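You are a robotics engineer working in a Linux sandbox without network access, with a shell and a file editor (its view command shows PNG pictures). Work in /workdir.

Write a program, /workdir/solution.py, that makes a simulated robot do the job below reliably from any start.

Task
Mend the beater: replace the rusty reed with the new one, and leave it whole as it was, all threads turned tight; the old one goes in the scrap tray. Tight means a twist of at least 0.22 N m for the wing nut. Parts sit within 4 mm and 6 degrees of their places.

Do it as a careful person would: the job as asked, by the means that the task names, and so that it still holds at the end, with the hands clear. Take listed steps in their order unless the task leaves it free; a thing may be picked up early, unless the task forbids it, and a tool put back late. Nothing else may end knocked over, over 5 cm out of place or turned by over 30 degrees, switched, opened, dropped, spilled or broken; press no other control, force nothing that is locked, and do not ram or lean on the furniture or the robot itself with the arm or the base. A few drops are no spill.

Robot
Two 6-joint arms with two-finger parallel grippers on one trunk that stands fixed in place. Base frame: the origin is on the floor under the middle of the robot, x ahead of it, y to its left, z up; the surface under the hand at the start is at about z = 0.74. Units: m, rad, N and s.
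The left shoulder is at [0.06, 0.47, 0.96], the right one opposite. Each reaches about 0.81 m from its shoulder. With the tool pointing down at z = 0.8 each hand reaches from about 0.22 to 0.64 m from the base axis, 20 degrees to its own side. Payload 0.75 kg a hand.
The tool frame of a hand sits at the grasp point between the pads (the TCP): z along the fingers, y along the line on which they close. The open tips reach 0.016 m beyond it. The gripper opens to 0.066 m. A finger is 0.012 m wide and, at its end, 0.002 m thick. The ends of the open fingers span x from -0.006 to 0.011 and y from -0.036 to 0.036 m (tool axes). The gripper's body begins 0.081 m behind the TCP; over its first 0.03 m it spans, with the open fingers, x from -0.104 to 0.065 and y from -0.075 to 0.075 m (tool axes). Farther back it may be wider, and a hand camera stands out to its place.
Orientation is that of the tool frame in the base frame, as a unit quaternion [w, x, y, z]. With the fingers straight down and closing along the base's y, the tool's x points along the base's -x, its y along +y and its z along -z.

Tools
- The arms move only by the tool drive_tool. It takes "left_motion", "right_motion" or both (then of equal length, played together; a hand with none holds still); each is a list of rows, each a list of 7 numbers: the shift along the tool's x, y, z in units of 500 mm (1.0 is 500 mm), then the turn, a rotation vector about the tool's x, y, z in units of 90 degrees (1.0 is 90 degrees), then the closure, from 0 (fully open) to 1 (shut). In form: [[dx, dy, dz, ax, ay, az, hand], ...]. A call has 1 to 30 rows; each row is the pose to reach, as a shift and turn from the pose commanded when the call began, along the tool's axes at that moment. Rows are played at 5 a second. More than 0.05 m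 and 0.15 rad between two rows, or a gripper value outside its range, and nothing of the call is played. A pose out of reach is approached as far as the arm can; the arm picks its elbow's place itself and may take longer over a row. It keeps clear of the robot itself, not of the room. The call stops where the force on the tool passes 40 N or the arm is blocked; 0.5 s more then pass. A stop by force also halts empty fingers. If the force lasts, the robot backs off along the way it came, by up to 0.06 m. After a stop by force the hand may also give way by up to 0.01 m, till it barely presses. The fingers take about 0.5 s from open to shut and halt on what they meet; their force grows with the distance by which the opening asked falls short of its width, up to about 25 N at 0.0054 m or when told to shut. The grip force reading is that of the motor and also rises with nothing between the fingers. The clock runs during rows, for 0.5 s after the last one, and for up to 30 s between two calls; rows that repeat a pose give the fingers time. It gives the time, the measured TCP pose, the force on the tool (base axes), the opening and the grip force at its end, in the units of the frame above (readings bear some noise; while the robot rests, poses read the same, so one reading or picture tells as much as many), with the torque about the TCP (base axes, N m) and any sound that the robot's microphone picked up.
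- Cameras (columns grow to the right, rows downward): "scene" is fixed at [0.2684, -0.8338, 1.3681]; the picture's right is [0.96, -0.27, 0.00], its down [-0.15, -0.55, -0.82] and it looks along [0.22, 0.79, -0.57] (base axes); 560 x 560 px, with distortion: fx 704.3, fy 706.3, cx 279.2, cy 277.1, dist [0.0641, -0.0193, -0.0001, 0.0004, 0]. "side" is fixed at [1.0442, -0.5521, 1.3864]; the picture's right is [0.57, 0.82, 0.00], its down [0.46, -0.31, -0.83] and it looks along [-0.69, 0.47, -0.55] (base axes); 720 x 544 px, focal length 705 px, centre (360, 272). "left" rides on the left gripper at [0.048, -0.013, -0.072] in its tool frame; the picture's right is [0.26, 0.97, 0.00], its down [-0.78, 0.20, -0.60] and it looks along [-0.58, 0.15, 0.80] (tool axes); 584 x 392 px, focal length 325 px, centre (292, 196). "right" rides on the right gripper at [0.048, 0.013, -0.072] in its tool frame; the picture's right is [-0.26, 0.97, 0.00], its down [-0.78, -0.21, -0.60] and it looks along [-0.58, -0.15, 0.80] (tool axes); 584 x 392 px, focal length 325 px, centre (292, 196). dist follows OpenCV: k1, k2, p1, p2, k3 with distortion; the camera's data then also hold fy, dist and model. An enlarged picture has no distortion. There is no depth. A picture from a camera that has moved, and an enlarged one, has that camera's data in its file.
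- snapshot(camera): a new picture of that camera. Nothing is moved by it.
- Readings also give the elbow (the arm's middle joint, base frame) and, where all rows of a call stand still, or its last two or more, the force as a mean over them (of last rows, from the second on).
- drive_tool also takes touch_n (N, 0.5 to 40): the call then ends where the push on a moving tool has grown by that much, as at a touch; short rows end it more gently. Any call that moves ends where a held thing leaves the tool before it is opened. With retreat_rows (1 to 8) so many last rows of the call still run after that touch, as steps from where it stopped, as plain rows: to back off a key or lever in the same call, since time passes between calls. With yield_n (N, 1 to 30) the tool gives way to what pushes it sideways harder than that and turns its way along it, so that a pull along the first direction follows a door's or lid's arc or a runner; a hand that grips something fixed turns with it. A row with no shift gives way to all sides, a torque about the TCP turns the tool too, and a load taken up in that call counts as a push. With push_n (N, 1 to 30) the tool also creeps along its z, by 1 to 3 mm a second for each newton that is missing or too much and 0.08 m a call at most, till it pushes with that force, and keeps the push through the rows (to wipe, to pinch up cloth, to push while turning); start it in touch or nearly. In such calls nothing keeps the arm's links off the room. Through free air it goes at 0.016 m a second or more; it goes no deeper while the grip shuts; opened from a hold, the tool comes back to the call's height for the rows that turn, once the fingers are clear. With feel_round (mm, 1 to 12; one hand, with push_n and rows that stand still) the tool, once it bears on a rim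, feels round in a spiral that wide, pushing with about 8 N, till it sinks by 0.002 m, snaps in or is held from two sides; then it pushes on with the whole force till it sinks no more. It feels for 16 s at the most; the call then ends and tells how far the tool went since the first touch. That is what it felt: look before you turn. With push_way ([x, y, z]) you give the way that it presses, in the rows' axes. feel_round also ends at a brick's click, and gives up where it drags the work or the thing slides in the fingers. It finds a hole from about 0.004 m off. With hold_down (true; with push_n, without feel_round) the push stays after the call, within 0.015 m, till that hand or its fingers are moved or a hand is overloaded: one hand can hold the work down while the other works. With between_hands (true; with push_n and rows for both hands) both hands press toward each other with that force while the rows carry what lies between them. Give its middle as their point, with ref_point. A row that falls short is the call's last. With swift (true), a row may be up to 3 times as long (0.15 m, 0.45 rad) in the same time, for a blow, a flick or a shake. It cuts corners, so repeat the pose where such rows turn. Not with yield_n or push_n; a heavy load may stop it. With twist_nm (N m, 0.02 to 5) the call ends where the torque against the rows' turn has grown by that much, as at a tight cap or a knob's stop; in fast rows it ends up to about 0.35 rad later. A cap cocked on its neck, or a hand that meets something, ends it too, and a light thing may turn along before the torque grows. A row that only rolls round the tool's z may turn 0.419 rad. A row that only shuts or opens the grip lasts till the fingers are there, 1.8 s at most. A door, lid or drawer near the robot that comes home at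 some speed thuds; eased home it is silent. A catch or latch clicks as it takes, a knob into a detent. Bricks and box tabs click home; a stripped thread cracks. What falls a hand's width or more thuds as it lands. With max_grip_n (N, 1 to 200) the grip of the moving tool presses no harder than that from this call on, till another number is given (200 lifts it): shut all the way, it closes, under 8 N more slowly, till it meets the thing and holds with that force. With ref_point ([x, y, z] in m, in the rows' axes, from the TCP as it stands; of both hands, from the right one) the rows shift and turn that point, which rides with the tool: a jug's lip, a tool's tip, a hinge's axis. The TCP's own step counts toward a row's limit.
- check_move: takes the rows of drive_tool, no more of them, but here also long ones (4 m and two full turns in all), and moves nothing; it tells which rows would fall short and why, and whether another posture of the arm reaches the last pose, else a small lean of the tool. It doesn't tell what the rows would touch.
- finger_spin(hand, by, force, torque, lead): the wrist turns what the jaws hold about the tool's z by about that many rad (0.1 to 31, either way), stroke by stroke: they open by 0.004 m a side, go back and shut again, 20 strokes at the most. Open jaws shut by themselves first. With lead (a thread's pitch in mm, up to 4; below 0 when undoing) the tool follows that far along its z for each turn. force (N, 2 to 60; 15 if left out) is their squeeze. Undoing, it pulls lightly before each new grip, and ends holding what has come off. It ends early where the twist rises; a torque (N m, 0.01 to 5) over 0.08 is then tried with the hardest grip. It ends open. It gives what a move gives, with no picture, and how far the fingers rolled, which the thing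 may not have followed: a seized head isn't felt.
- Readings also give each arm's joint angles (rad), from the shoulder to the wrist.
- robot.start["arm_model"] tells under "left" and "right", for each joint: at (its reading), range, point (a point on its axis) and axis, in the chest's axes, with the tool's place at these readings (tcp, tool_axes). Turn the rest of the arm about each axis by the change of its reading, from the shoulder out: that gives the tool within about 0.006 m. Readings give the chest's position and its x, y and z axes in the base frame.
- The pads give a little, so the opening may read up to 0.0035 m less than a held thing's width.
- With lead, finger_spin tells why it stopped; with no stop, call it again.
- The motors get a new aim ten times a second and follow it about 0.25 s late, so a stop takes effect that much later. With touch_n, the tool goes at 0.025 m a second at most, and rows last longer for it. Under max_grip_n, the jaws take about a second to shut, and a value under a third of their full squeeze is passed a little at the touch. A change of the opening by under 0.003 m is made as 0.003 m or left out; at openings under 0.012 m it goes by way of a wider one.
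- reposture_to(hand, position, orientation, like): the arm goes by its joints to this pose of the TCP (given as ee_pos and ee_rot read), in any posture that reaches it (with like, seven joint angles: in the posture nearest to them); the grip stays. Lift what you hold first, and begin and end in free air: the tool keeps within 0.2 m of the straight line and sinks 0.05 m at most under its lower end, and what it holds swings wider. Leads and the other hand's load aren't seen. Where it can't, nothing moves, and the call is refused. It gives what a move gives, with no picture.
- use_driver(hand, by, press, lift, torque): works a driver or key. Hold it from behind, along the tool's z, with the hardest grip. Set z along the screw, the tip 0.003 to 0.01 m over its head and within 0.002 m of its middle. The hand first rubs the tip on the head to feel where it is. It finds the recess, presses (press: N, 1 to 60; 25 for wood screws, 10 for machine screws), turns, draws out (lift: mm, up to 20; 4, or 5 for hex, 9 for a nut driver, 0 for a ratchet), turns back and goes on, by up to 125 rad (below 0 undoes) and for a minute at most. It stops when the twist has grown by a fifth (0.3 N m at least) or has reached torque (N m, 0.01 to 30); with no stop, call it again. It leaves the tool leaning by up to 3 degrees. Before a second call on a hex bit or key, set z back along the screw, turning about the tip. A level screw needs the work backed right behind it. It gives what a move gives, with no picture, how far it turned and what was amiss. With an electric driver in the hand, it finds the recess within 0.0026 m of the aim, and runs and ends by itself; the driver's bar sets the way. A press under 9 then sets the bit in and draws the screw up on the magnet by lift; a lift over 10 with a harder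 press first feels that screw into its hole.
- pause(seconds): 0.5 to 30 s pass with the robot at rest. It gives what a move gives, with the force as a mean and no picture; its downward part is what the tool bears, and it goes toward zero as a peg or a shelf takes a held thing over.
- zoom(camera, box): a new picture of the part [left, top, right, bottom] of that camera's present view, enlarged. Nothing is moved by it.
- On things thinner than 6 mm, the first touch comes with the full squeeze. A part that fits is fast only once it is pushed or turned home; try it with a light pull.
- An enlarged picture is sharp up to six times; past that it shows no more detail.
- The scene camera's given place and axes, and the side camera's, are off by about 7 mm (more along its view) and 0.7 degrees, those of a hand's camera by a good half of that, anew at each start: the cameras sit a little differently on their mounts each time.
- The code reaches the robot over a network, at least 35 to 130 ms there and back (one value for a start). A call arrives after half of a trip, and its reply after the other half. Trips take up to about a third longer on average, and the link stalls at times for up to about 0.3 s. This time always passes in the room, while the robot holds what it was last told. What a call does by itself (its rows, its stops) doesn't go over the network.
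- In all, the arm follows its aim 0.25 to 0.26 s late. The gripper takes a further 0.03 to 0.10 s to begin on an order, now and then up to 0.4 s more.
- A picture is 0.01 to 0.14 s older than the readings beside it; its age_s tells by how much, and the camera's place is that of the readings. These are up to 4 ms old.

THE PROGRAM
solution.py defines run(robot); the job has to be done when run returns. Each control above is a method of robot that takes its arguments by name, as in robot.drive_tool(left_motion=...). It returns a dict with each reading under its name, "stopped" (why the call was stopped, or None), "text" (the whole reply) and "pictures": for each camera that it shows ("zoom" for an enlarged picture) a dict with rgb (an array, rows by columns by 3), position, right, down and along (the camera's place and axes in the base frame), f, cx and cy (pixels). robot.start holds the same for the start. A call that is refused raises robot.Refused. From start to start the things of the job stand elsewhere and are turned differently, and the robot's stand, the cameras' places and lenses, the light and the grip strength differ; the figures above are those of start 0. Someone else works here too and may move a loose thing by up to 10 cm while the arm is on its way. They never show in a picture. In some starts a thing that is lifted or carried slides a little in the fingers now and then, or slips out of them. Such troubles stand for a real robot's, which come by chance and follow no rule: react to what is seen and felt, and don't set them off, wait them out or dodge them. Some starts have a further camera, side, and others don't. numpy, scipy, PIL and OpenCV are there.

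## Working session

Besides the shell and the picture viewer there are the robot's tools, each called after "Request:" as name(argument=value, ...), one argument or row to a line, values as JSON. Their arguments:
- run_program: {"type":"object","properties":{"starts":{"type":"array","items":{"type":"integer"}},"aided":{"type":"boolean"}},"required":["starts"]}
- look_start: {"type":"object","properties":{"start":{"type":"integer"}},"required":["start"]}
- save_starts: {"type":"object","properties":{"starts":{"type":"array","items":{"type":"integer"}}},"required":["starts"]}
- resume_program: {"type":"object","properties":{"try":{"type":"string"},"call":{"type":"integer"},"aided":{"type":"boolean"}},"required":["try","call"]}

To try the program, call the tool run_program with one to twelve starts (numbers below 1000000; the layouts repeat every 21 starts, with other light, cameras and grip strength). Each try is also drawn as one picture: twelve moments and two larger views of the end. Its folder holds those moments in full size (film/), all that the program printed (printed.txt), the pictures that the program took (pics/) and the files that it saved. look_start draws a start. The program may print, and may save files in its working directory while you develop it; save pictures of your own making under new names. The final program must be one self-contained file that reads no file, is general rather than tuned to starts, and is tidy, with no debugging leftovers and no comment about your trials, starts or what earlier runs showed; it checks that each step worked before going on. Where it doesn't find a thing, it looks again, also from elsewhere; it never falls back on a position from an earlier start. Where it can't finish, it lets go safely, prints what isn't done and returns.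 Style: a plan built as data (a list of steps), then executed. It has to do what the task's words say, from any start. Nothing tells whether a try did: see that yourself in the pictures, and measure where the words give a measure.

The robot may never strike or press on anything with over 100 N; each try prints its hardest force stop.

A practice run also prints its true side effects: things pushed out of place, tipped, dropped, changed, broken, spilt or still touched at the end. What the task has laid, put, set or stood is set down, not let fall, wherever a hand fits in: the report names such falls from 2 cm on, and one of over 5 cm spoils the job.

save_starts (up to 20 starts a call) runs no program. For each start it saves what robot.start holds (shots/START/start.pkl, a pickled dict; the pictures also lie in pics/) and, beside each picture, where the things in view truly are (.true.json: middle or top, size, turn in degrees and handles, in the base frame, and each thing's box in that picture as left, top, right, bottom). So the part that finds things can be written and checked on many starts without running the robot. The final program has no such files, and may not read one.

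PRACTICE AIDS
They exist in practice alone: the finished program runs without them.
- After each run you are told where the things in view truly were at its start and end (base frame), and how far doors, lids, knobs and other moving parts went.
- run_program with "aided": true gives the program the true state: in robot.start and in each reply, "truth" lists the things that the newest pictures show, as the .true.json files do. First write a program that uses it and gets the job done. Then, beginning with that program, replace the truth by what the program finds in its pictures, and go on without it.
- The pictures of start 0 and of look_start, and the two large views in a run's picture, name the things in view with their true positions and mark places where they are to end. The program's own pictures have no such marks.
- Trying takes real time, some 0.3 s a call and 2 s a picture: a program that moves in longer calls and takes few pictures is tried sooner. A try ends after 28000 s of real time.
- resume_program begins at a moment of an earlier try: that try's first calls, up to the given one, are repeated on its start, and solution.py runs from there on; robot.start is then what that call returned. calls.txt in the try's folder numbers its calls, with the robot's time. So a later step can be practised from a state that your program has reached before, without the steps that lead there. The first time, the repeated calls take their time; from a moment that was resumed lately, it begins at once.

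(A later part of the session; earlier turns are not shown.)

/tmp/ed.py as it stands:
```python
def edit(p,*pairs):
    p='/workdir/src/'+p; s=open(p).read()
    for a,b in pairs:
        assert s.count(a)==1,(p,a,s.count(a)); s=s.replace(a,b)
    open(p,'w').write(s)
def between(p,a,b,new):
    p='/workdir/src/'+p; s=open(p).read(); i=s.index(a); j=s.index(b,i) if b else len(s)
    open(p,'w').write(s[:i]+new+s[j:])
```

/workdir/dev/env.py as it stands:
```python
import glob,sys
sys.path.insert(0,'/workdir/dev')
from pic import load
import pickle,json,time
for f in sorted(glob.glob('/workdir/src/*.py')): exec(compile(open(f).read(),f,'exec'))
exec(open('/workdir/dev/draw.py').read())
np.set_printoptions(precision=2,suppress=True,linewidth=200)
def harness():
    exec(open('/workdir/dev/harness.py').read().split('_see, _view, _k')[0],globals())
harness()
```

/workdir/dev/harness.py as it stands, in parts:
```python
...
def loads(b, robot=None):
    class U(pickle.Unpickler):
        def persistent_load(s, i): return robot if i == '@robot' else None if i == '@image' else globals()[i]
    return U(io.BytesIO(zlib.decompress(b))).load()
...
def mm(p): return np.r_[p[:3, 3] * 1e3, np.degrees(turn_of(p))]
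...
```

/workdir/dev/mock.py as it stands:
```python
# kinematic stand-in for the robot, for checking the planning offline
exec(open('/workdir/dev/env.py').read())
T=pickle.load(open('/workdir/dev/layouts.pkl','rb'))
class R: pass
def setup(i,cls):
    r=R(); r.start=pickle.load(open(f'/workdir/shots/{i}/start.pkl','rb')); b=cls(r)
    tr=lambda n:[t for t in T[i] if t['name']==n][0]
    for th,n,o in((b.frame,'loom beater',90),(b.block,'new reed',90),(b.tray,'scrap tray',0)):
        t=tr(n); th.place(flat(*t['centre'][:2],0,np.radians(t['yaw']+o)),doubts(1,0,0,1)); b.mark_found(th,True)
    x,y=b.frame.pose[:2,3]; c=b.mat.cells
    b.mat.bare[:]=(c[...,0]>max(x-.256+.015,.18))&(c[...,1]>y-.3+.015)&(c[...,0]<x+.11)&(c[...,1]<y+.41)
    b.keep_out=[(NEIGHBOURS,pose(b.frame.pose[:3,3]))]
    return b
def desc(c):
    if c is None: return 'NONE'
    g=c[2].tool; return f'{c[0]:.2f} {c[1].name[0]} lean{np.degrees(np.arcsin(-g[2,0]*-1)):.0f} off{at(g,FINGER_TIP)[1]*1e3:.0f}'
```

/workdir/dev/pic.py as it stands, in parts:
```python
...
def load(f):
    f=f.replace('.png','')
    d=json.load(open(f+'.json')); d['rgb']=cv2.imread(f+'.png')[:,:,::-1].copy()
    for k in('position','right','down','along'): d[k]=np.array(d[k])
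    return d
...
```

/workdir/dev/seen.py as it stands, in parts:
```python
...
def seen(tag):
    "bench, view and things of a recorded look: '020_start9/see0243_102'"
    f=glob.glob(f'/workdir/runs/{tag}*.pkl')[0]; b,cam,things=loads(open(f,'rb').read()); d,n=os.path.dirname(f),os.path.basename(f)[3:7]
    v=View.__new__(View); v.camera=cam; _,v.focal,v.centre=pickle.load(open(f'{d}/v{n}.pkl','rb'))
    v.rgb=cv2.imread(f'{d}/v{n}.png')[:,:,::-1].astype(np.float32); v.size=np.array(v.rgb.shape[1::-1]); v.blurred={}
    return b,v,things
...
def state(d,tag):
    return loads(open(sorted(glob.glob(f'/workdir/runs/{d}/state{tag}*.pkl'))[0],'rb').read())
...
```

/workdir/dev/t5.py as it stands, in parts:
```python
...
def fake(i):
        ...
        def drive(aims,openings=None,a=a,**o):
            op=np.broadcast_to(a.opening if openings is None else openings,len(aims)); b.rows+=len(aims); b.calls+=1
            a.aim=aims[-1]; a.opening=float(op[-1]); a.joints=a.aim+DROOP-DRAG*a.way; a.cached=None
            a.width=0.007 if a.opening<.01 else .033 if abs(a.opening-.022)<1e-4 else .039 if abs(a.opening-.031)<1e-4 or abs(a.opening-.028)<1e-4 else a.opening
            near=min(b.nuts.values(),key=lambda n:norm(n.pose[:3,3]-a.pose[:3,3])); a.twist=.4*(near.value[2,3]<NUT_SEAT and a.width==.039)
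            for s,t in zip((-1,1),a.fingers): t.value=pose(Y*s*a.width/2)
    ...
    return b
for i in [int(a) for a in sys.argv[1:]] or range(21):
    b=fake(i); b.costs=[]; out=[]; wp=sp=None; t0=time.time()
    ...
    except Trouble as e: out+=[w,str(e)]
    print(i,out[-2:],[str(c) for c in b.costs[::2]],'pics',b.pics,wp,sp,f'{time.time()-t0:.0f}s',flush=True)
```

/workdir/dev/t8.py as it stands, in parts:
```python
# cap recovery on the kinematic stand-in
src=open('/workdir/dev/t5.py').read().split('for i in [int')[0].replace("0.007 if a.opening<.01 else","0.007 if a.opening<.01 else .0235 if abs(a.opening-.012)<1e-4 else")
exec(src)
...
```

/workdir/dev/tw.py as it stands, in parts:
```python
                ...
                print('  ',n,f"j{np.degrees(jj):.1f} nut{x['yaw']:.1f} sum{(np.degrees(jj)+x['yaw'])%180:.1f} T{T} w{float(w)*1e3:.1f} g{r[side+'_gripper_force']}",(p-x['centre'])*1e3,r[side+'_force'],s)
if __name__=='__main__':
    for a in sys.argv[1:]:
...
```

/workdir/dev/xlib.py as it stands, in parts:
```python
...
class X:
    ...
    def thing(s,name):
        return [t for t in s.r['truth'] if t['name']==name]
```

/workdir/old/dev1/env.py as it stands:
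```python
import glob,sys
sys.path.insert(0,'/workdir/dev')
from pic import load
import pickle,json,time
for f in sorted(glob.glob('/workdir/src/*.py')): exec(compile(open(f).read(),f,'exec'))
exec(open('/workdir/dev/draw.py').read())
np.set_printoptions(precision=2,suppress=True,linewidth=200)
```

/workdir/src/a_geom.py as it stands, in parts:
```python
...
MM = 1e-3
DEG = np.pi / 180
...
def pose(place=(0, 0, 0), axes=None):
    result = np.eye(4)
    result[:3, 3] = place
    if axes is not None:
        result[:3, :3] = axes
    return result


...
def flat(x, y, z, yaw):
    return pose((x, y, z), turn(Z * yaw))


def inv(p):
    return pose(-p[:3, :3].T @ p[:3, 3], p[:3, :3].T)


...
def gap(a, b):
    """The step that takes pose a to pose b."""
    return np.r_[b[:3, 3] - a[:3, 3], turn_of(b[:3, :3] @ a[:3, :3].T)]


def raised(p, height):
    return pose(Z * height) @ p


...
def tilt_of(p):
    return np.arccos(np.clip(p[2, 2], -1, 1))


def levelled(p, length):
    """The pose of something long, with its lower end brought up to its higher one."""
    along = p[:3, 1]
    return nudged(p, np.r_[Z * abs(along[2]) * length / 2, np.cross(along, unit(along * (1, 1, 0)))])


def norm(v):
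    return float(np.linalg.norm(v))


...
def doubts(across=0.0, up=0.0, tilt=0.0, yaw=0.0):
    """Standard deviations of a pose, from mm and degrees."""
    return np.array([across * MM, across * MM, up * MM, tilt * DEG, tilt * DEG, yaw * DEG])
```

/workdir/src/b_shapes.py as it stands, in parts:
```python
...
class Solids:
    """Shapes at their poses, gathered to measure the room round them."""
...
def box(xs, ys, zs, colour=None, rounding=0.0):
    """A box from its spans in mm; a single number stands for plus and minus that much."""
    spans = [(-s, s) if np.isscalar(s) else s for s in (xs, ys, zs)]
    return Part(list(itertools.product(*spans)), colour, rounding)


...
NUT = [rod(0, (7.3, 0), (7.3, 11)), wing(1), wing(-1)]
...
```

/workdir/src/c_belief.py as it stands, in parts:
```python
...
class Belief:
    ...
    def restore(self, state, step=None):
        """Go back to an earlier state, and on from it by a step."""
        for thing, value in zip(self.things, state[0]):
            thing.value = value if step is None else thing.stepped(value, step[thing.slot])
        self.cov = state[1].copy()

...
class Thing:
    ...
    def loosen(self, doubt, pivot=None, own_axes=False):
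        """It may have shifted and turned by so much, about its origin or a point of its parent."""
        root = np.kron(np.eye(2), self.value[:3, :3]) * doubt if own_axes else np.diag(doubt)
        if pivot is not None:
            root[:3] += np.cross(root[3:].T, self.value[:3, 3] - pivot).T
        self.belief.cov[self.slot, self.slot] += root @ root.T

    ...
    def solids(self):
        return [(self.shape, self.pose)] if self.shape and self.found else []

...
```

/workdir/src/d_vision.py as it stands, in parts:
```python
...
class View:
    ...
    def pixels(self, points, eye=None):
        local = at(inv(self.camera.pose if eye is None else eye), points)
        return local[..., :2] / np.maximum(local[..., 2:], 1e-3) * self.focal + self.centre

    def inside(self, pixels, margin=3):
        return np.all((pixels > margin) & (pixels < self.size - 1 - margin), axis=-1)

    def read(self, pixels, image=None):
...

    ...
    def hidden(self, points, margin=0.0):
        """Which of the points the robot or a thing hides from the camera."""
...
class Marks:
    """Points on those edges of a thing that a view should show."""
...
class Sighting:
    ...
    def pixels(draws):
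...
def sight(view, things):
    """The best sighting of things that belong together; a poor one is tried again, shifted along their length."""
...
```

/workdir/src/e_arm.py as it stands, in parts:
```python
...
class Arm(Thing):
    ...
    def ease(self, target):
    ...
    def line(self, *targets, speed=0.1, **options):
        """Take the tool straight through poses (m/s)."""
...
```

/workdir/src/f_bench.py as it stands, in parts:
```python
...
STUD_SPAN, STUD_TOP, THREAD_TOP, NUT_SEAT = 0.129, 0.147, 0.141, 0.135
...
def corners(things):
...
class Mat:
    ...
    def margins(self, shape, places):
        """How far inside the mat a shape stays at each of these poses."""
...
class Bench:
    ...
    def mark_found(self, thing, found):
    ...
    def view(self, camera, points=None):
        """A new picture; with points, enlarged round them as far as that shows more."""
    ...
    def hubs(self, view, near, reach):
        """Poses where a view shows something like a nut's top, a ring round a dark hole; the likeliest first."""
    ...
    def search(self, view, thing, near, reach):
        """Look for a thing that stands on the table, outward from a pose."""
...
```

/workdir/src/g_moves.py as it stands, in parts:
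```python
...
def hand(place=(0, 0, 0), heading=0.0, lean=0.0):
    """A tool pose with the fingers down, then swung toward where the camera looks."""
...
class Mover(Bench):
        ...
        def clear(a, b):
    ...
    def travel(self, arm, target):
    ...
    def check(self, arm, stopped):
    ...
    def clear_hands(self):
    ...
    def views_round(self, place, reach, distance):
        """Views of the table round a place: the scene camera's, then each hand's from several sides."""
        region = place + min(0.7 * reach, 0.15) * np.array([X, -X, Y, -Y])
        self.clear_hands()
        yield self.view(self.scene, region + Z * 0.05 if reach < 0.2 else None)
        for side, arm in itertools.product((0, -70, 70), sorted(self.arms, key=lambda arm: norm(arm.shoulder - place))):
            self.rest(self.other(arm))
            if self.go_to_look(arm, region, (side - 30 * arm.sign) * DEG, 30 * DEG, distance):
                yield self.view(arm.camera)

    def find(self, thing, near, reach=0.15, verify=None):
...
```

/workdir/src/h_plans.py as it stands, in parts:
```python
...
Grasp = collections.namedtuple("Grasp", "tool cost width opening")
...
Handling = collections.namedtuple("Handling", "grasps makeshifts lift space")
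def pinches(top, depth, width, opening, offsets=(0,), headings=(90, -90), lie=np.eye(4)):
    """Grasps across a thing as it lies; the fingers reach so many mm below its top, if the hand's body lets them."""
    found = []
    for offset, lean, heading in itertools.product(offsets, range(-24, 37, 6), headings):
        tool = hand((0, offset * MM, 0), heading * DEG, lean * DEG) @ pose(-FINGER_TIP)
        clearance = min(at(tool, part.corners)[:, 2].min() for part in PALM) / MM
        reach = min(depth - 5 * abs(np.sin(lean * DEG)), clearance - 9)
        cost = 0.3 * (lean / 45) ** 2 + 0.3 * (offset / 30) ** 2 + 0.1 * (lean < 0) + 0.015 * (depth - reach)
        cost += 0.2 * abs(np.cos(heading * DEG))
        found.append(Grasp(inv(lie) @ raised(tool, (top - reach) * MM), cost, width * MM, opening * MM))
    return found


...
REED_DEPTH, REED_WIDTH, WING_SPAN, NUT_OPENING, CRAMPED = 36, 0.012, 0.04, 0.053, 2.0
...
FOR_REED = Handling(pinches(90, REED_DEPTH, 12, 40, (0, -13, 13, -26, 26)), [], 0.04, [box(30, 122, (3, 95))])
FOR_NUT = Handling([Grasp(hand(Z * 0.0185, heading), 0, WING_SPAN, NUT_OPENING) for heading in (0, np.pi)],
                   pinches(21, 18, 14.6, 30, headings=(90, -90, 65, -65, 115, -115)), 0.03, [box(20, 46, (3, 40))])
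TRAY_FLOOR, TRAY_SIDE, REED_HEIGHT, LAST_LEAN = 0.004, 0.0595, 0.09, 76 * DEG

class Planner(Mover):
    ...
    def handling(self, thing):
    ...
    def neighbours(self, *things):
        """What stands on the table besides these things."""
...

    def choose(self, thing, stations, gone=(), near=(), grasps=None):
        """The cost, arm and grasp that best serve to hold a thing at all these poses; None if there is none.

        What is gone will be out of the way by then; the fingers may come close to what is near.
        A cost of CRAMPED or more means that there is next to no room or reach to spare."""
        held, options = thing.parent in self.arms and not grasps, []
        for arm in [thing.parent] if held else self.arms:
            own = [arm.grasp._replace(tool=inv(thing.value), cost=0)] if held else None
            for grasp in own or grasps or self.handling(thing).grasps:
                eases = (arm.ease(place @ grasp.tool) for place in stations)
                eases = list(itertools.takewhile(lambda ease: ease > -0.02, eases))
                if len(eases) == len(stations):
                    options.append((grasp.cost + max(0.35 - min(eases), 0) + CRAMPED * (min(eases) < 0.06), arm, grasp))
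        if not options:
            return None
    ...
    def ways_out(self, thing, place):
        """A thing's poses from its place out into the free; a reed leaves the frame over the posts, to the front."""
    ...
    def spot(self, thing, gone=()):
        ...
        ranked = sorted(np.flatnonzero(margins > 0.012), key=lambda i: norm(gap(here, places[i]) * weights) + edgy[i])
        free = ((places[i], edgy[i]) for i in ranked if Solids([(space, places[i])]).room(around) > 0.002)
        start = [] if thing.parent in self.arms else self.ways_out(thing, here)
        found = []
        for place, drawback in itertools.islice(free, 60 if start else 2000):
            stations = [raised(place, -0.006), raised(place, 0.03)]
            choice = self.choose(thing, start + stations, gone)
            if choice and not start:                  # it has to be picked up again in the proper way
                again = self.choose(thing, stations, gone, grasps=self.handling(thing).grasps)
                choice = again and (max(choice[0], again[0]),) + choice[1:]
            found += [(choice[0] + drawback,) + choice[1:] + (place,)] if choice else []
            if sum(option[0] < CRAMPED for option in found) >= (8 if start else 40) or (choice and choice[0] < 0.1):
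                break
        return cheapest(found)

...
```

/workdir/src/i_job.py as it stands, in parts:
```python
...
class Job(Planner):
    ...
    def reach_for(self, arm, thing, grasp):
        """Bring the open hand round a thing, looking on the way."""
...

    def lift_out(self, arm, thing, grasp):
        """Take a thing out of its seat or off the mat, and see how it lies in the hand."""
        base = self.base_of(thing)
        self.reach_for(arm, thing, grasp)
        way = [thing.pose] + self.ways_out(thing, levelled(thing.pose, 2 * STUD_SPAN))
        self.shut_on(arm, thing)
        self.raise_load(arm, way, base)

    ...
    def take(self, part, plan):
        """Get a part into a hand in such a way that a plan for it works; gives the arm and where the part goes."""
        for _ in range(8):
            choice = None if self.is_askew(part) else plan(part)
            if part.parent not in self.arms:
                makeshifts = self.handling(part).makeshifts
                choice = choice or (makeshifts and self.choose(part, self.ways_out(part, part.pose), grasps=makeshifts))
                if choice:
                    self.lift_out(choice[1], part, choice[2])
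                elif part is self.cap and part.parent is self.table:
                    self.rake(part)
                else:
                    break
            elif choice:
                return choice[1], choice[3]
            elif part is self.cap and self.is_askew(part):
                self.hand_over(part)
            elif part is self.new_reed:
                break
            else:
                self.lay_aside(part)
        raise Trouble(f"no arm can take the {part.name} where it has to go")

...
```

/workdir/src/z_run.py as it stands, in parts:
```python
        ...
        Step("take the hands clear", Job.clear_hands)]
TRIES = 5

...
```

```bash
cd /workdir; export OMP_NUM_THREADS=1 OPENBLAS_NUM_THREADS=1; cat > dev/t9.py <<'E'
# a nut moved by someone: can it be taken?  (real states, kinematic stand-in)
src=open('/workdir/dev/t5.py').read().split('for i in [int')[0].replace("0.007 if a.opening<.01 else","0.013 if .002<a.opening<.003 else 0.007 if a.opening<.01 else")
exec(src)
log=[]
def wrap(name):
    f=getattr(Job,name)
    def g(s,*a,**k):
        log.append(name[:2]+(f'{a[0].name[0]}{a[2].width*1e3:.0f}/{180-np.degrees(tilt_of(a[2].tool)):.0f}' if name=='lift_out' else '')); return f(s,*a,**k)
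    setattr(Fake,name,g)
for n in('rake','lift_out','lay'): wrap(n)
def clone(S):
    c=fake(0); d=loads(S)
    for t,u in zip(c.belief.things,d.belief.things):
        t.value,t.found=u.value,u.found; t.parent=u.parent and c.belief.things[d.belief.things.index(u.parent)]
    for a,u in zip(c.arms,d.arms): a.joints,a.aim,a.cached=u.joints,u.aim,None
    c.mat.bare=d.mat.bare; c.home=d.home; c.keep_out=d.keep_out; return c
if __name__=='__main__':
  N=int(os.environ.get('N',8))
  for d in sys.argv[1:]:
    S=open(glob.glob(f'/workdir/runs/{d}/state11_*')[0],'rb').read(); tot=bad=0
    for k in range(N):
        c=clone(S); nut=c.nuts['right']; ang=(k+.3)*2*np.pi/N; dist=(.06,.08,.1)[k%3]
        nut.value=pose(dist*np.array([np.cos(ang),np.sin(ang),0]))@nut.value
        room=Solids(nut.solids()).room(c.neighbours(nut))
        if room<.012 or nut.pose[0,3]<.22 or c.mat.margins(NUT,[nut.pose])[0]<=0: continue
        rel=mm(inv(c.frame.pose)@nut.pose)[[0,1,5]].round(); p=mm(nut.pose)[:2].round(); log.clear(); t0=time.time(); tot+=1
        try:
            arm,seat=c.take(nut,c.seat_for); c.travel(arm,c.ways_out(nut,c.frame.pose@seat)[-1]@inv(nut.value)); r='ok'
        except Trouble as e: r=str(e)+' '+traceback.extract_tb(e.__traceback__)[-1].name; bad+=1
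        if r!='ok' or len(log)>1: print('  ',d,k,p,'rel',rel,f'room{room*1e3:.0f}',*log,r,f'{time.time()-t0:.0f}s',flush=True)
    print(d,'bad',bad,'of',tot,flush=True)
E
(python dev/t9.py 030_start30{1..6} > /tmp/a.txt 2>&1 &  python dev/t9.py 030_start30{7..9} 030_start31{0..2} > /tmp/b.txt 2>&1; wait); cat /tmp/a.txt /tmp/b.txt
```

```text
   030_start301 2 [240.  -7.] rel [-131.  -26.   88.] room40 lir15/6 la lir40/0 ok 2s
030_start301 bad 0 of 2
030_start302 bad 0 of 4
   030_start303 4 [ 392. -329.] rel [ -31. -205. -111.] room36 lir15/18 la lir40/0 ok 1s
030_start303 bad 0 of 4
030_start304 bad 0 of 5
   030_start305 0 [ 348. -181.] rel [  -7. -174.   90.] room16 lir15/36 the right arm finds no free way travel 0s
   030_start305 2 [267. -98.] rel [-89. -91.  90.] room24 lir15/0 la lir40/0 ok 1s
   030_start305 3 [ 239. -163.] rel [-116. -157.   90.] room40 lir15/6 la lir40/0 ok 1s
   030_start305 5 [ 238. -280.] rel [-118. -273.   90.] room40 lir15/12 la lir40/0 ok 1s
030_start305 bad 1 of 6
   030_start306 2 [252.   5.] rel [-106.    5. -113.] room35 lir15/6 la lir40/0 ok 1s
030_start306 bad 0 of 2
   030_start307 0 [ 376. -218.] rel [ -37. -173.   70.] room15 lir15/36 la lir40/0 ok 1s
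   030_start307 2 [ 295. -135.] rel [-85. -66.  70.] room16 lir15/24 la lir40/0 ok 1s
   030_start307 4 [ 240. -251.] rel [-176. -157.   70.] room40 lir15/12 la lir40/0 ok 1s
030_start307 bad 0 of 6
   030_start308 3 [ 464. -203.] rel [  90. -120.  -12.] room36 lir15/30 la lir40/0 ok 1s
030_start308 bad 0 of 6
   030_start309 2 [238.  54.] rel [-137.   42.  -88.] room40 lil15/6 la lir40/0 ok 1s
   030_start309 6 [ 276. -101.] rel [ -93. -111.  -88.] room27 lir15/0 la lir40/0 ok 1s
030_start309 bad 0 of 2
   030_start310 2 [236. -85.] rel [-115.  -11. -100.] room40 lir15/6 la lir40/0 ok 2s
030_start310 bad 0 of 2
030_start311 bad 0 of 5
   030_start312 2 [432. -29.] rel [  70.  -49. -179.] room18 no arm can take the right nut where it has to go take 0s
030_start312 bad 1 of 2
```

```bash
cd /workdir; export OMP_NUM_THREADS=1 OPENBLAS_NUM_THREADS=1; python - <<'E'
exec(open('/tmp/ed.py').read())
edit('h_plans.py',('''FOR_NUT = Handling([Grasp(hand(Z * 0.0185, heading), 0, WING_SPAN, NUT_OPENING) for heading in (0, np.pi)],
                   pinches(21, 18, 14.6, 30, headings=(90, -90, 65, -65, 115, -115)), 0.03, [box(20, 46, (3, 40))])
''','''BY_THE_HUB = pinches(21, 18, 14.6, 30, headings=(90, -90, 65, -65, 115, -115))
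ASLANT = [Grasp(hand(Z * 0.015, heading, lean * DEG) @ pose(np.array([-2.5, 0, -5.5]) * MM),
                0.3 * (lean / 45) ** 2, WING_SPAN, NUT_OPENING)
          for heading in (0, np.pi) for lean in range(-42, 43, 6) if lean]
FOR_NUT = Handling([Grasp(hand(Z * 0.0185, heading), 0, WING_SPAN, NUT_OPENING) for heading in (0, np.pi)],
                   BY_THE_HUB + ASLANT, 0.03, [box(20, 46, (3, 40))])
'''))
edit('i_job.py',('''        self.reach_for(arm, thing, grasp)
        way = [thing.pose] + self.ways_out(thing, levelled(thing.pose, 2 * STUD_SPAN))
''','''        if thing.shape is NUT:                        # while the hand is set, its tips are not to catch on the mat
            self.reach_for(arm, thing, grasp._replace(tool=raised(grasp.tool, 0.002)))
            self.check(arm, arm.line(raised(arm.pose, gap(arm.pose, thing.pose @ grasp.tool)[2]), free=False))
        else:
            self.reach_for(arm, thing, grasp)
        way = [thing.pose] + self.ways_out(thing, levelled(thing.pose, 2 * STUD_SPAN))
'''),('''                else:
                    break
            elif choice:''','''                else:
                    self.astray += [part] * (part.parent is self.table)       # it may have been mistaken
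                    break
            elif choice:'''))
edit('z_run.py',('TRIES = 5','TRIES = 7'))
E
sed -i 's/ or c.mat.margins(NUT,\[nut.pose\])\[0\]<=0//' dev/t9.py
export N=20; (python dev/t9.py 030_start30{1..6} > /tmp/a.txt 2>&1 &  python dev/t9.py 030_start30{7..9} 030_start31{0..2} > /tmp/b.txt 2>&1; wait); cat /tmp/a.txt /tmp/b.txt
```

```text
   030_start301 3 [293. -52.] rel [-79. -73.  88.] room14 lir15/24 la lir40/0 ok 2s
   030_start301 4 [280. -26.] rel [-91. -46.  88.] room26 lir15/0 la lir40/0 ok 2s
   030_start301 6 [239. -49.] rel [-133.  -68.   88.] room40 lir15/6 la lir40/0 ok 2s
   030_start301 13 [ 222. -173.] rel [-154. -191.   88.] room40 lir15/12 la lir40/0 ok 1s
   030_start301 14 [ 241. -202.] rel [-136. -220.   88.] room40 lir15/12 la lir40/0 ok 1s
030_start301 bad 0 of 7
   030_start302 3 [322. -44.] rel [-64. -76.  -2.] room12 lir40/18 la lir40/0 ok 1s
   030_start302 4 [309. -17.] rel [-76. -49.  -2.] room24 lir40/30 la lir40/0 ok 1s
030_start302 bad 0 of 11
   030_start303 4 [ 488. -232.] rel [  91. -145. -111.] room21 lir15/6 la lir40/0 ok 1s
   030_start303 9 [ 412. -297.] rel [  -2. -181. -111.] room17 lir40/30 la lir40/0 ok 1s
   030_start303 10 [ 391. -318.] rel [ -29. -193. -111.] room33 lir40/30 la lir40/0 ok 1s
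030_start303 bad 0 of 12
   030_start304 8 [ 414. -174.] rel [ 74. -63.  10.] room21 lir40/18 la lir40/0 ok 1s
   030_start304 11 [ 408. -265.] rel [  84. -153.   10.] room25 lir40/12 la lir40/0 ok 1s
030_start304 bad 0 of 14
   030_start305 0 [ 350. -189.] rel [  -6. -182.   90.] room25 lir40/30 la lir40/0 ok 2s
   030_start305 6 [ 266. -140.] rel [ -89. -133.   90.] room24 lir15/0 la lir40/0 ok 1s
   030_start305 7 [ 237. -135.] rel [-118. -128.   90.] room40 lir15/6 la lir40/0 ok 1s
   030_start305 9 [ 231. -182.] rel [-124. -175.   90.] room40 lir15/6 la lir40/0 ok 1s
   030_start305 12 [ 245. -234.] rel [-110. -228.   90.] room40 lir15/12 la lir40/0 ok 1s
   030_start305 13 [ 249. -264.] rel [-106. -257.   90.] room40 lir15/12 la lir40/0 ok 1s
   030_start305 19 [ 368. -212.] rel [  13. -205.   90.] room40 lir15/12 la lir40/0 ok 1s
030_start305 bad 0 of 11
   030_start306 5 [266.   8.] rel [ -92.    2. -113.] room23 lir40/24 la lir40/0 ok 1s
   030_start306 6 [251. -37.] rel [-122.  -33. -113.] room40 lir15/6 la lir40/0 ok 1s
   030_start306 7 [222. -32.] rel [-147.  -18. -113.] room40 lir15/6 la lir40/0 ok 1s
   030_start306 12 [ 230. -132.] rel [-178. -113. -113.] room40 lir15/6 la lir40/0 ok 1s
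   030_start306 13 [ 235. -161.] rel [-186. -141. -113.] room40 lir15/6 la lir40/0 ok 1s
030_start306 bad 0 of 9
   030_start307 0 [ 378. -226.] rel [ -38. -181.   70.] room23 lir40/24 la lir40/0 ok 1s
   030_start307 8 [ 232. -181.] rel [-160.  -89.   70.] room40 lir15/6 la lir40/0 ok 1s
   030_start307 10 [ 238. -239.] rel [-174. -146.   70.] room40 lir15/12 la lir40/0 ok 1s
   030_start307 11 [ 226. -272.] rel [-196. -172.   70.] room40 lir15/12 la lir40/0 ok 1s
   030_start307 19 [ 396. -249.] rel [ -29. -209.   70.] room17 lir40/12 la lir40/0 ok 1s
030_start307 bad 0 of 14
   030_start308 2 [ 590. -169.] rel [ 221. -111.  -12.] room40 lir40/24 la lir40/0 ok 1s
   030_start308 9 [ 457. -222.] rel [  79. -136.  -12.] room27 lir40/12 la lir40/0 ok 1s
030_start308 bad 0 of 14
   030_start309 3 [292.   9.] rel [-81.  -1. -88.] room16 lil15/24 la lil40/6 la lil40/12 la lil40/12 la no arm can take the right nut where it has to go take 3s
   030_start309 4 [279.  35.] rel [-95.  25. -88.] room30 lil15/0 la lil15/0 la lil15/0 la lil15/0 la no arm can take the right nut where it has to go take 4s
   030_start309 5 [252.  57.] rel [-123.   45.  -88.] room40 lil15/6 la lir40/0 ok 1s
   030_start309 6 [238.  12.] rel [-136.    0.  -88.] room40 lil15/6 la lir40/0 ok 1s
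   030_start309 13 [ 221. -112.] rel [-147. -124.  -88.] room40 lir15/6 la lir40/0 ok 3s
   030_start309 14 [ 240. -141.] rel [-127. -152.  -88.] room40 lir15/6 la lir40/0 ok 2s
030_start309 bad 2 of 7
   030_start310 4 [ 277. -104.] rel [ -79.  -37. -100.] room14 no arm can take the right nut where it has to go take 0s
   030_start310 5 [250. -82.] rel [-101.  -11. -100.] room32 lir15/0 la lir40/0 ok 2s
   030_start310 6 [ 236. -127.] rel [-123.  -52. -100.] room40 lir15/6 la lir40/0 ok 2s
   030_start310 14 [ 238. -279.] rel [-149. -202. -100.] room40 lir15/12 la lir40/0 ok 1s
030_start310 bad 1 of 6
030_start311 bad 0 of 8
   030_start312 5 [446. -26.] rel [  84.  -47. -179.] room32 lir15/36 la lir40/0 ok 2s
   030_start312 6 [431. -71.] rel [  70.  -92. -179.] room18 lir40/12 la lir40/0 ok 1s
030_start312 bad 0 of 6
```

```bash
cd /workdir; export OMP_NUM_THREADS=1 OPENBLAS_NUM_THREADS=1; python - <<'E'
exec(open('/tmp/ed.py').read())
edit('h_plans.py',('''    def choose(self, thing, stations, gone=(), near=(), grasps=None):''','''    def choose(self, thing, stations, gone=(), near=(), grasps=None, arms=None):'''),
('''        for arm in [thing.parent] if held else self.arms:''','''        for arm in [thing.parent] if held else arms or self.arms:'''),
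('''        found = []
        for place, drawback in itertools.islice(free, 60 if start else 2000):''','''        seat, proper, found = raised(self.frame.pose @ self.seat(thing), 0.03), self.handling(thing).grasps, []
        fitters = [arm for arm in self.arms if any(arm.ease(seat @ grasp.tool) > 0 for grasp in proper)]
        for place, drawback in itertools.islice(free, 60 if start else 2000):'''),
('''grasps=self.handling(thing).grasps)
                choice = again''','''grasps=proper, arms=fitters)
                choice = again'''))
E
export N=20; (python dev/t9.py 030_start309 030_start310 030_start301 | cut -c1-150 > /tmp/a.txt 2>&1 &
cat > /tmp/t5.py <<'E'
exec(open('/workdir/dev/seen.py').read())
rng=np.random.default_rng(0); res=[]
for d in sorted(glob.glob('runs/030_*')):
    d=d[5:]; c=int(glob.glob(f'runs/{d}/state9_*')[0].split('_')[-1][:-4]); c2=int(glob.glob(f'runs/{d}/state11_*')[0].split('_')[-1][:-4]); out=[]; last=None
    for f in sorted(glob.glob(f'runs/{d}/see*.pkl')):
        n=int(os.path.basename(f)[3:7])
        if not c-25<n<c2: continue
        b,v,th=seen(d+'/'+os.path.basename(f)[:-4])
        if last is not None and norm(v.camera.pose[:3,3]-last.get(v.camera.name,0))<.05: continue
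        last=last or {}; last[v.camera.name]=v.camera.pose[:3,3]
        for nut in b.nuts.values():
            p=nut.pose; pts=corners([nut])
            if nut.parent is not b.table or not v.inside(v.pixels(pts),10).all() or v.hidden(pts[:1]+Z*.03).any(): continue
            st=b.belief.state(); near=flat(*(p[:2,3]+rng.normal(size=2)*.05),.74,0); b.mark_found(nut,False); t0=time.time()
            ok=b.search(v,nut,near,.15); e=norm(nut.pose[:2,3]-p[:2,3])*1e3; b.belief.restore(st); b.mark_found(nut,True)
            out.append(f'{n}{v.camera.name[0]}@{norm(v.camera.pose[:3,3]-p[:3,3]):.2f}:'+(f'{e:.0f}' if ok else 'NO'))
    print(d,*out,flush=True)
E
python /tmp/t5.py > /tmp/b.txt 2>&1; wait); cat /tmp/a.txt /tmp/b.txt
```

```text
   030_start309 3 [292.   9.] rel [-81.  -1. -88.] room16 lil15/24 there is no free place for the right nut lay_aside 3s
   030_start309 4 [279.  35.] rel [-95.  25. -88.] room30 lil15/0 la lir40/0 ok 3s
   030_start309 5 [252.  57.] rel [-123.   45.  -88.] room40 lil15/6 la lir40/0 ok 3s
   030_start309 6 [238.  12.] rel [-136.    0.  -88.] room40 lil15/6 la lir40/0 ok 3s
   030_start309 13 [ 221. -112.] rel [-147. -124.  -88.] room40 lir15/6 la lir40/0 ok 2s
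   030_start309 14 [ 240. -141.] rel [-127. -152.  -88.] room40 lir15/6 la lir40/0 ok 2s
030_start309 bad 1 of 7
   030_start310 4 [ 277. -104.] rel [ -79.  -37. -100.] room14 no arm can take the right nut where it has to go take 0s
   030_start310 5 [250. -82.] rel [-101.  -11. -100.] room32 lir15/0 la lir40/0 ok 2s
   030_start310 6 [ 236. -127.] rel [-123.  -52. -100.] room40 lir15/6 la lir40/0 ok 2s
   030_start310 14 [ 238. -279.] rel [-149. -202. -100.] room40 lir15/12 la lir40/0 ok 1s
030_start310 bad 1 of 6
   030_start301 3 [293. -52.] rel [-79. -73.  88.] room14 lir15/24 la lir40/0 ok 2s
   030_start301 4 [280. -26.] rel [-91. -46.  88.] room26 lir15/0 la lir40/0 ok 2s
   030_start301 6 [239. -49.] rel [-133.  -68.   88.] room40 lir15/6 la lir40/0 ok 2s
   030_start301 13 [ 222. -173.] rel [-154. -191.   88.] room40 lir15/12 la lir40/0 ok 1s
   030_start301 14 [ 241. -202.] rel [-136. -220.   88.] room40 lir15/12 la lir40/0 ok 1s
030_start301 bad 0 of 7
030_start301 216l@0.33:1 240r@0.34:1 334l@0.32:1
030_start302 208l@0.33:NO 221r@0.48:NO 221r@0.32:2 223r@0.29:1 232r@0.33:1 236r@0.33:1 263r@0.28:1 294l@0.32:1
030_start303 186l@0.37:12 245r@0.28:1 259r@0.36:NO
030_start304 216l@0.34:2 228l@0.39:NO
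030_start305 207r@0.48:NO 210l@0.35:NO 284r@0.47:NO
030_start306 220l@0.31:1 234r@0.33:1 236r@0.30:1 302l@0.30:1
030_start307 201l@0.35:NO 214r@0.31:NO 216r@0.28:1
030_start308 201l@0.41:2 215r@0.27:1 226r@0.39:NO 270l@0.60:12
030_start309 191l@0.24:1
030_start310 214l@0.32:1 237l@0.43:8
030_start311 223l@0.42:NO
030_start312 192l@0.34:1 194l@0.30:NO 216r@0.28:NO 226l@0.47:NO 227r@0.37:NO
```

```bash
cd /workdir; export OMP_NUM_THREADS=1 OPENBLAS_NUM_THREADS=1; cat > /tmp/t6.py <<'E'
exec(open('/workdir/dev/seen.py').read())
ims=[]
for s,n in ((302,208),(303,259),(304,228),(305,210),(307,201),(307,214),(308,226),(312,194),(312,216),(312,227),(303,186),(310,237)):
    b,v,th=seen(f'030_start{s}/see{n:04d}')
    for nut in b.nuts.values():
        p=nut.pose; pts=corners([nut])
        if nut.parent is not b.table or not v.inside(v.pixels(pts),10).all() or v.hidden(pts[:1]+Z*.03).any(): continue
        st=b.belief.state(); b.mark_found(nut,False); H=b.hubs(v,flat(*p[:2,3],.74,0),.15)[::6]; b.mark_found(nut,True)
        nut.loosen(doubts(1.5,yaw=12)); g=sight(v,[nut]); b.belief.restore(st)
        print(s,n,[round(norm(h[:2,3]-p[:2,3])*1e3) for h in H],g.count,round(g.share,2),Marks(v,nut,anywhere=True).outline.sum())
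        u,w=v.pixels(p[:3,3]).astype(int); im=np.pad(v.rgb.astype(np.uint8),((40,40),(40,40),(0,0)))[w:w+80,u:u+80,::-1]; ims.append(cv2.resize(im,(240,240),interpolation=cv2.INTER_CUBIC))
while len(ims)%6: ims.append(0*ims[0])
cv2.imwrite('/tmp/o.png',np.vstack([np.hstack(ims[i:i+6]) for i in range(0,len(ims),6)]))
E
python /tmp/t6.py
```

```text
302 208 [1, 9, 144, 127, 148] 16 0.95 21
303 259 [179, 1, 54, 9, 23] 4 0.76 21
304 228 [4, 160, 28, 123, 13] 19 0.91 20
305 210 [2, 179, 165, 140, 128] 17 0.9 23
307 201 [1, 151, 86, 159, 13] 17 0.95 23
307 214 [1, 10, 106, 131, 10] 19 1.0 19
308 226 [3, 138, 150, 23, 131] 22 0.94 22
312 194 [84, 167, 2, 143, 178] 11 0.85 24
312 216 [1, 54, 115, 60, 136] 15 0.83 26
312 227 [167, 1, 159, 169, 10] 11 0.83 20
303 186 [4, 210, 125, 82, 14] 18 0.8 20
310 237 [1, 62, 63, 10, 89] 28 0.76 28
```

View /tmp/o.png

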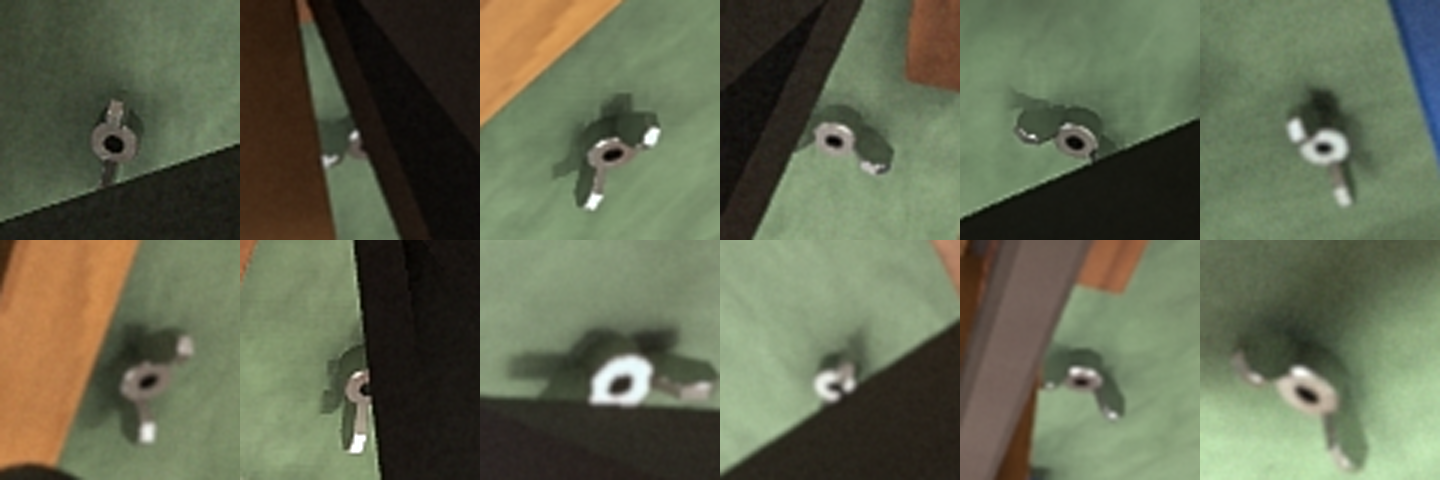

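```bash
cd /workdir; export OMP_NUM_THREADS=1 OPENBLAS_NUM_THREADS=1; python - <<'E'
exec(open('/tmp/ed.py').read())
edit('g_moves.py',('''        self.clear_hands()
        yield self.view(self.scene, region + Z * 0.05 if reach < 0.2 else None)
''','''        window = np.r_[region, region + Z * 0.03] if reach < 0.2 else None
        self.clear_hands()
        yield self.view(self.scene, window)
'''),('''                yield self.view(arm.camera)
''','''                yield self.view(arm.camera, window)
'''))
E
for s in 301 311; do awk '/^\[12\]/{on=1} /^\[13\]/{on=0} on&&!/see_load/' runs/030_start$s/trace.txt | cut -c1-130 | head -32; done;  awk '/^\[11\]/{on=1} /^\[12\]/{on=0} on&&!/see_load/' runs/030_start310/trace.txt | cut -c1-130 | head -22; python - <<'E'
import pickle
for s,a,b in ((301,585,598),(311,500,514)):
  L={n:(name,k,r) for n,name,k,r in pickle.load(open(f'runs/030_start{s}/log.pkl','rb'))}
  for n in range(a,b):
    name,k,r=L[n]
    print(s,n,name,*([r['left_ee_pos'],r['left_force'],r['left_torque'],r['left_width'],r['left_joint angles'][-1],len(k.get('left_motion',[])),k.get('twist_nm')] if 'left_force' in r else []))
E
grep -E "see05(8|9)|see060" runs/030_start301/sees.txt | cut -c1-150;  grep -E "see05(0|1|2)" runs/030_start311/sees.txt | cut -c1-150
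```

```text
[12] screw the left nut on tight call 528 t 1264
536 shut_on left left nut w0.0374
551 align [-0.05 -0.09  1.54]
568 stroke z140.50 j1.98 T0.08 w0.0371 
572 stroke z139.99 j1.96 T0.08 w0.0388 
574 stroke z139.50 j1.96 T0.06 w0.0391 
576 stroke z139.00 j1.97 T0.04 w0.0388 
581 stroke z138.52 j1.91 T0.02 w0.0391 
583 stroke z138.02 j1.91 T0.05 w0.0388 
585 stroke z137.52 j1.91 T-0.00 w0.0391 
592 stroke z137.05 j1.89 T0.03 w0.0388 
594 stroke z136.56 j1.89 T0.02 w0.0371 
596 STOP drive_tool stopped in row 11 (left hand): the torque grew by the amount asked; the commanded pose is  
596 stroke z136.19 j1.08 T0.02 w0.0316 STOP
596 TROUBLE ('the fingers slipped off the left nut',) <lambda>>screw_on>run_down>turn_on>half_turn
601 TROUBLE ('the left nut is not where it was',) screw_on>reach_to_turn>reach_for>confirm>miss
619 stroke z135.12 j1.99 T-0.01 w0.0388 
624 stroke z134.78 j1.98 T0.08 w0.0391 
626 STOP drive_tool stopped in row 10 (left hand): the torque grew by the amount asked; the commanded pose is  
626 stroke z134.70 j-0.47 T-0.14 w0.0388 STOP
627 stroke z134.70 j-0.45 T0.18 w0.0388 
628 stroke z134.70 j-0.40 T0.25 w0.0388 
629 stroke z134.70 j-0.34 T0.29 w0.0388 
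630 stroke z134.70 j-0.28 T0.34 w0.0388 
631 stroke z134.70 j-0.28 T0.00 w0.0388 
636 stroke z134.70 j-0.30 T0.27 w0.0391 
637 stroke z134.70 j-0.24 T0.34 w0.0391 
638 stroke z134.70 j-0.24 T0.06 w0.0391 
[12] screw the left nut on tight call 439 t 1054
447 shut_on left left nut w0.0371
466 align [-0.01 -0.04  0.52]
491 stroke z140.51 j1.99 T0.03 w0.0371 
496 stroke z140.03 j1.98 T0.08 w0.0371 
498 stroke z139.53 j1.98 T0.01 w0.0382 
500 stroke z139.03 j1.98 T0.07 w0.039 
507 stroke z138.58 j1.91 T0.09 w0.0371 
509 stroke z138.08 j1.91 T0.03 w0.0371 
511 STOP drive_tool stopped in row 11 (left hand): the torque grew by the amount asked; the commanded pose is  
511 stroke z137.60 j1.81 T-0.09 w0.0308 STOP
511 TROUBLE ('the fingers slipped off the left nut',) <lambda>>screw_on>run_down>turn_on>half_turn
516 TROUBLE ('the beater has been moved',) <lambda>>screw_on>reach_to_turn>reach_for>confirm
525 stroke z137.87 j1.99 T0.02 w0.0371 
531 stroke z137.31 j1.98 T0.01 w0.0386 
533 stroke z136.81 j1.98 T0.04 w0.039 
535 stroke z136.31 j1.98 T0.03 w0.039 
542 stroke z135.83 j1.95 T0.07 w0.039 
544 stroke z135.34 j1.95 T0.06 w0.0386 
546 stroke z134.84 j1.94 T0.03 w0.039 
550 stroke z134.70 j1.91 T0.08 w0.039 
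552 STOP drive_tool stopped in row 11 (left hand): the torque grew by the amount asked; the commanded pose is  
552 stroke z134.70 j-0.37 T-0.16 w0.0386 STOP
553 stroke z134.70 j-0.36 T0.22 w0.0386 
554 stroke z134.70 j-0.30 T0.28 w0.0386 
555 stroke z134.70 j-0.25 T0.33 w0.0386 
556 stroke z134.70 j-0.20 T0.33 w0.0386 
557 stroke z134.70 j-0.20 T-0.01 w0.0386 
565 stroke z134.70 j-0.20 T0.33 w0.039 
566 stroke z134.70 j-0.15 T0.37 w0.039 
567 stroke z134.70 j-0.15 T0.11 w0.039 
[11] screw the right nut on tight call 323 t 834
332 shut_on right right nut w0.0371
354 align [-0.38  0.33 -0.16]
372 stroke z140.67 j1.99 T0.01 w0.0371 
379 stroke z140.17 j1.99 T0.10 w0.039 
381 stroke z139.67 j1.98 T0.09 w0.039 
383 stroke z139.18 j1.98 T0.08 w0.039 
388 stroke z138.65 j1.94 T0.04 w0.0371 
390 stroke z138.15 j1.94 T0.06 w0.039 
392 stroke z137.66 j1.95 T0.07 w0.039 
397 stroke z137.15 j1.90 T0.02 w0.039 
399 stroke z136.65 j1.90 T0.01 w0.039 
401 stroke z136.16 j1.90 T0.10 w0.039 
405 stroke z135.63 j1.89 T0.09 w0.039 
407 STOP drive_tool stopped in row 22 (right hand): the torque grew by the amount asked; the commanded pose is 
407 stroke z135.30 j0.85 T-0.10 w0.0374 STOP
408 stroke z135.29 j0.88 T0.15 w0.0374 
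409 stroke z135.29 j0.93 T0.30 w0.0374 
410 stroke z135.28 j0.99 T0.30 w0.0374 
411 stroke z135.27 j1.04 T0.28 w0.0374 
412 stroke z135.26 j1.11 T0.29 w0.0374 
413 stroke z135.26 j1.11 T-0.04 w0.0374 
301 585 drive_tool [0.3682, 0.1518, 0.8996] [3.1, -3.8, 0.5] [-0.09, -0.14, -0.01] 0.0391 -1.913 11 0.195
301 586 drive_tool [0.3682, 0.1523, 0.9] [3.7, -2.6, -1.4] [0.15, 0.22, 0.02] 0.053 1.22 10 None
301 587 snapshot
301 588 drive_tool [0.3674, 0.1514, 0.8994] [4.9, -5.7, -1.3] [0.17, 0.06, -0.07] 0.053 1.243 2 None
301 589 drive_tool [0.3671, 0.1523, 0.8952] [0.6, 0.2, 2.8] [0.08, 0.04, -0.03] 0.053 1.251 2 None
301 590 drive_tool [0.3674, 0.153, 0.8992] [7.5, -7.5, -1.5] [0.12, 0.13, 0.02] 0.053 1.244 2 None
301 591 drive_tool [0.3683, 0.153, 0.8964] [0.6, -1.3, 3.0] [0.19, 0.08, 0.0] 0.053 1.241 2 None
301 592 drive_tool [0.3671, 0.1518, 0.8952] [-6.2, 6.2, 3.7] [-0.45, -0.25, 0.01] 0.0388 -1.892 11 0.195
301 593 drive_tool [0.3684, 0.1532, 0.8929] [-0.6, 1.4, 0.8] [0.01, 0.0, 0.03] 0.053 1.239 10 None
301 594 drive_tool [0.3672, 0.152, 0.8917] [1.0, -1.7, -0.6] [-0.09, 0.06, 0.01] 0.0371 -1.89 11 0.195
301 595 drive_tool [0.3677, 0.1533, 0.8918] [0.4, 0.4, 0.6] [0.03, 0.07, 0.02] 0.053 1.23 10 None
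301 596 drive_tool [0.3679, 0.1512, 0.8915] [1.8, -0.6, 0.1] [0.03, -0.03, 0.02] 0.0316 -1.08 11 0.195
301 597 drive_tool [0.3678, 0.1512, 0.8914] [2.2, -2.3, -0.5] [0.0, 0.04, 0.02] 0.0554 -1.059 3 None
311 500 drive_tool [0.3478, 0.0739, 0.8993] [2.6, -3.0, -0.6] [0.18, 0.02, 0.07] 0.039 -1.979 11 0.195
311 501 drive_tool [0.3454, 0.0722, 0.899] [2.3, -2.7, -1.5] [-0.03, 0.02, 0.03] 0.053 1.148 10 None
311 502 snapshot
311 503 drive_tool [0.3498, 0.0734, 0.8995] [4.7, -6.2, -0.1] [0.19, 0.04, 0.0] 0.053 1.227 2 None
311 504 drive_tool [0.3509, 0.0735, 0.898] [5.3, -8.2, 0.3] [0.1, 0.15, 0.05] 0.053 1.227 2 None
311 505 drive_tool [0.3501, 0.0766, 0.8968] [0.5, -1.5, -2.6] [-0.17, -0.06, 0.02] 0.053 1.227 2 None
311 506 drive_tool [0.3499, 0.072, 0.8967] [4.8, -6.3, -0.3] [0.09, -0.06, -0.02] 0.053 1.222 2 None
311 507 drive_tool [0.3478, 0.0729, 0.8963] [0.9, -1.1, 0.4] [0.12, 0.12, 0.09] 0.0371 -1.913 11 0.195
311 508 drive_tool [0.3497, 0.073, 0.8966] [2.3, -2.9, -1.5] [-0.03, 0.01, -0.03] 0.053 1.213 10 None
311 509 drive_tool [0.348, 0.0721, 0.8967] [1.2, -2.1, -0.3] [0.34, 0.25, 0.03] 0.0371 -1.911 11 0.195
311 510 drive_tool [0.3505, 0.0729, 0.8975] [3.1, -4.1, -0.8] [0.1, 0.08, -0.02] 0.053 1.208 10 None
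311 511 drive_tool [0.3685, 0.0892, 0.8975] [3.1, -3.3, 3.3] [0.06, -0.02, -0.09] 0.0308 -1.808 11 0.195
311 512 drive_tool [0.3718, 0.093, 0.8979] [0.1, 4.2, 2.1] [-0.12, -0.12, -0.04] 0.055 -1.808 3 None
311 513 drive_tool [0.3704, 0.0928, 0.9549] [0.5, -1.0, -4.9] [-0.09, -0.15, 0.01] 0.0558 -1.81 7 None
see0587_314 left  beater+cap ok=True n=76 share=0.98 surprise=0.8 moved=[0.73 1.44 0.09 0.02 0.04 0.69] prior=[4.59 4.58 0.78 0.15 0.15 1.45] 0.6s
see0587_315 left  left nut ok=True n=81 share=0.91 surprise=0.3 moved=[ 0.05 -0.31  0.21  0.   -0.01 -0.45] prior=[1.02 1.03 0.44 0.17 0.19 4.02] 0.5s
see0601_316 left  beater+cap ok=True n=232 share=0.95 surprise=4.5 moved=[-0.99  5.55 -0.3   0.08  0.08 -2.26] prior=[4.61 4.57 0.79 0.15 0.15 1.43] 0
see0605_317 left  beater+cap ok=True n=152 share=0.92 surprise=7.9 moved=[ 1.5   3.74  0.22  0.05 -0.11  0.01] prior=[1.8  1.82 1.26 0.17 0.16 0.15] 0
see0607_318 left  beater+cap ok=True n=261 share=0.98 surprise=10.8 moved=[ 0.66 -0.35  2.07 -0.17 -0.12 -0.25] prior=[1.68 1.57 1.24 0.17 0.17 0.15] 
see0607_319 left  left nut ok=True n=58 share=0.98 surprise=0.8 moved=[ 0.27 -0.   -0.22 -0.15 -0.35 -0.2 ] prior=[0.69 0.44 0.88 0.61 0.5  0.52] 0.0s
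see0609_320 left  beater+cap ok=True n=68 share=1.00 surprise=3.9 moved=[-0.92  1.65 -0.47  0.14  0.13  0.08] prior=[1.25 1.19 0.78 0.15 0.15 0.12] 0.
see0609_321 left  left nut ok=True n=37 share=0.93 surprise=0.3 moved=[-0.29  0.28  0.07  0.02  0.11  0.02] prior=[1.02 1.02 0.49 0.4  0.35 0.23] 0.4s
see0502_216 left  beater+cap ok=True n=80 share=0.92 surprise=2.5 moved=[ 5.04  2.33  0.49 -0.03  0.03 -0.37] prior=[4.61 4.58 0.84 0.15 0.15 1.45] 0.
see0502_217 left  left nut ok=True n=79 share=0.94 surprise=1.1 moved=[ 0.08 -0.01  0.4   0.   -0.06  2.06] prior=[1.03 1.03 0.48 0.19 0.19 4.02] 0.5s
see0516_218 left  beater+cap ok=True n=70 share=0.91 surprise=2.6 moved=[ 20.31 -10.63   0.16   0.    -0.01  -8.29] prior=[22.05 22.03  0.85  0.16  0.
see0516_219 left  left nut ok=True n=30 share=0.90 surprise=6.4 moved=[-0.05  0.14  0.75 -0.01 -0.03 74.48] prior=[ 1.04  1.02  1.61  0.18  0.19 30.01
see0520_220 left  beater+cap ok=True n=178 share=0.95 surprise=1.1 moved=[-0.6  -0.33  0.41 -0.03 -0.01 -0.03] prior=[1.42 1.11 0.83 0.15 0.15 0.28] 0
see0520_221 left  left nut ok=True n=47 share=0.95 surprise=0.1 moved=[ 0.01 -0.02 -0.23  0.01  0.01 -0.07] prior=[1.02 1.02 1.1  0.16 0.17 0.49] 0.5s
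see0522_222 left  beater+cap ok=True n=148 share=0.97 surprise=1.0 moved=[ 0.37 -0.16  0.55 -0.05 -0.07 -0.04] prior=[0.91 0.85 0.75 0.13 0.13 0.11] 0
see0522_223 left  left nut ok=True n=66 share=0.88 surprise=0.1 moved=[-0.29  0.08  0.02 -0.03 -0.01 -0.03] prior=[1.01 1.01 0.8  0.15 0.16 0.27] 0.8s
see0524_224 left  beater+cap ok=True n=154 share=0.98 surprise=1.3 moved=[ 0.63  0.18  0.07  0.02 -0.1  -0.02] prior=[0.66 0.64 0.61 0.11 0.11 0.1 ] 0
see0524_225 left  left nut ok=True n=84 share=0.96 surprise=0.4 moved=[ 0.27 -0.2  -0.24 -0.01 -0.01 -0.03] prior=[1.01 1.01 0.51 0.15 0.15 0.22] 0.5s
see0527_226 left  beater+cap ok=True n=83 share=0.94 surprise=0.8 moved=[ 0.17  0.69 -0.06  0.07  0.03 -0.04] prior=[1.21 1.17 0.81 0.15 0.15 0.33] 0.
see0527_227 left  left nut ok=True n=87 share=0.96 surprise=0.3 moved=[ 0.24  0.4  -0.13  0.02 -0.02 -0.16] prior=[1.02 1.02 0.45 0.16 0.16 4.01] 0.5s
```

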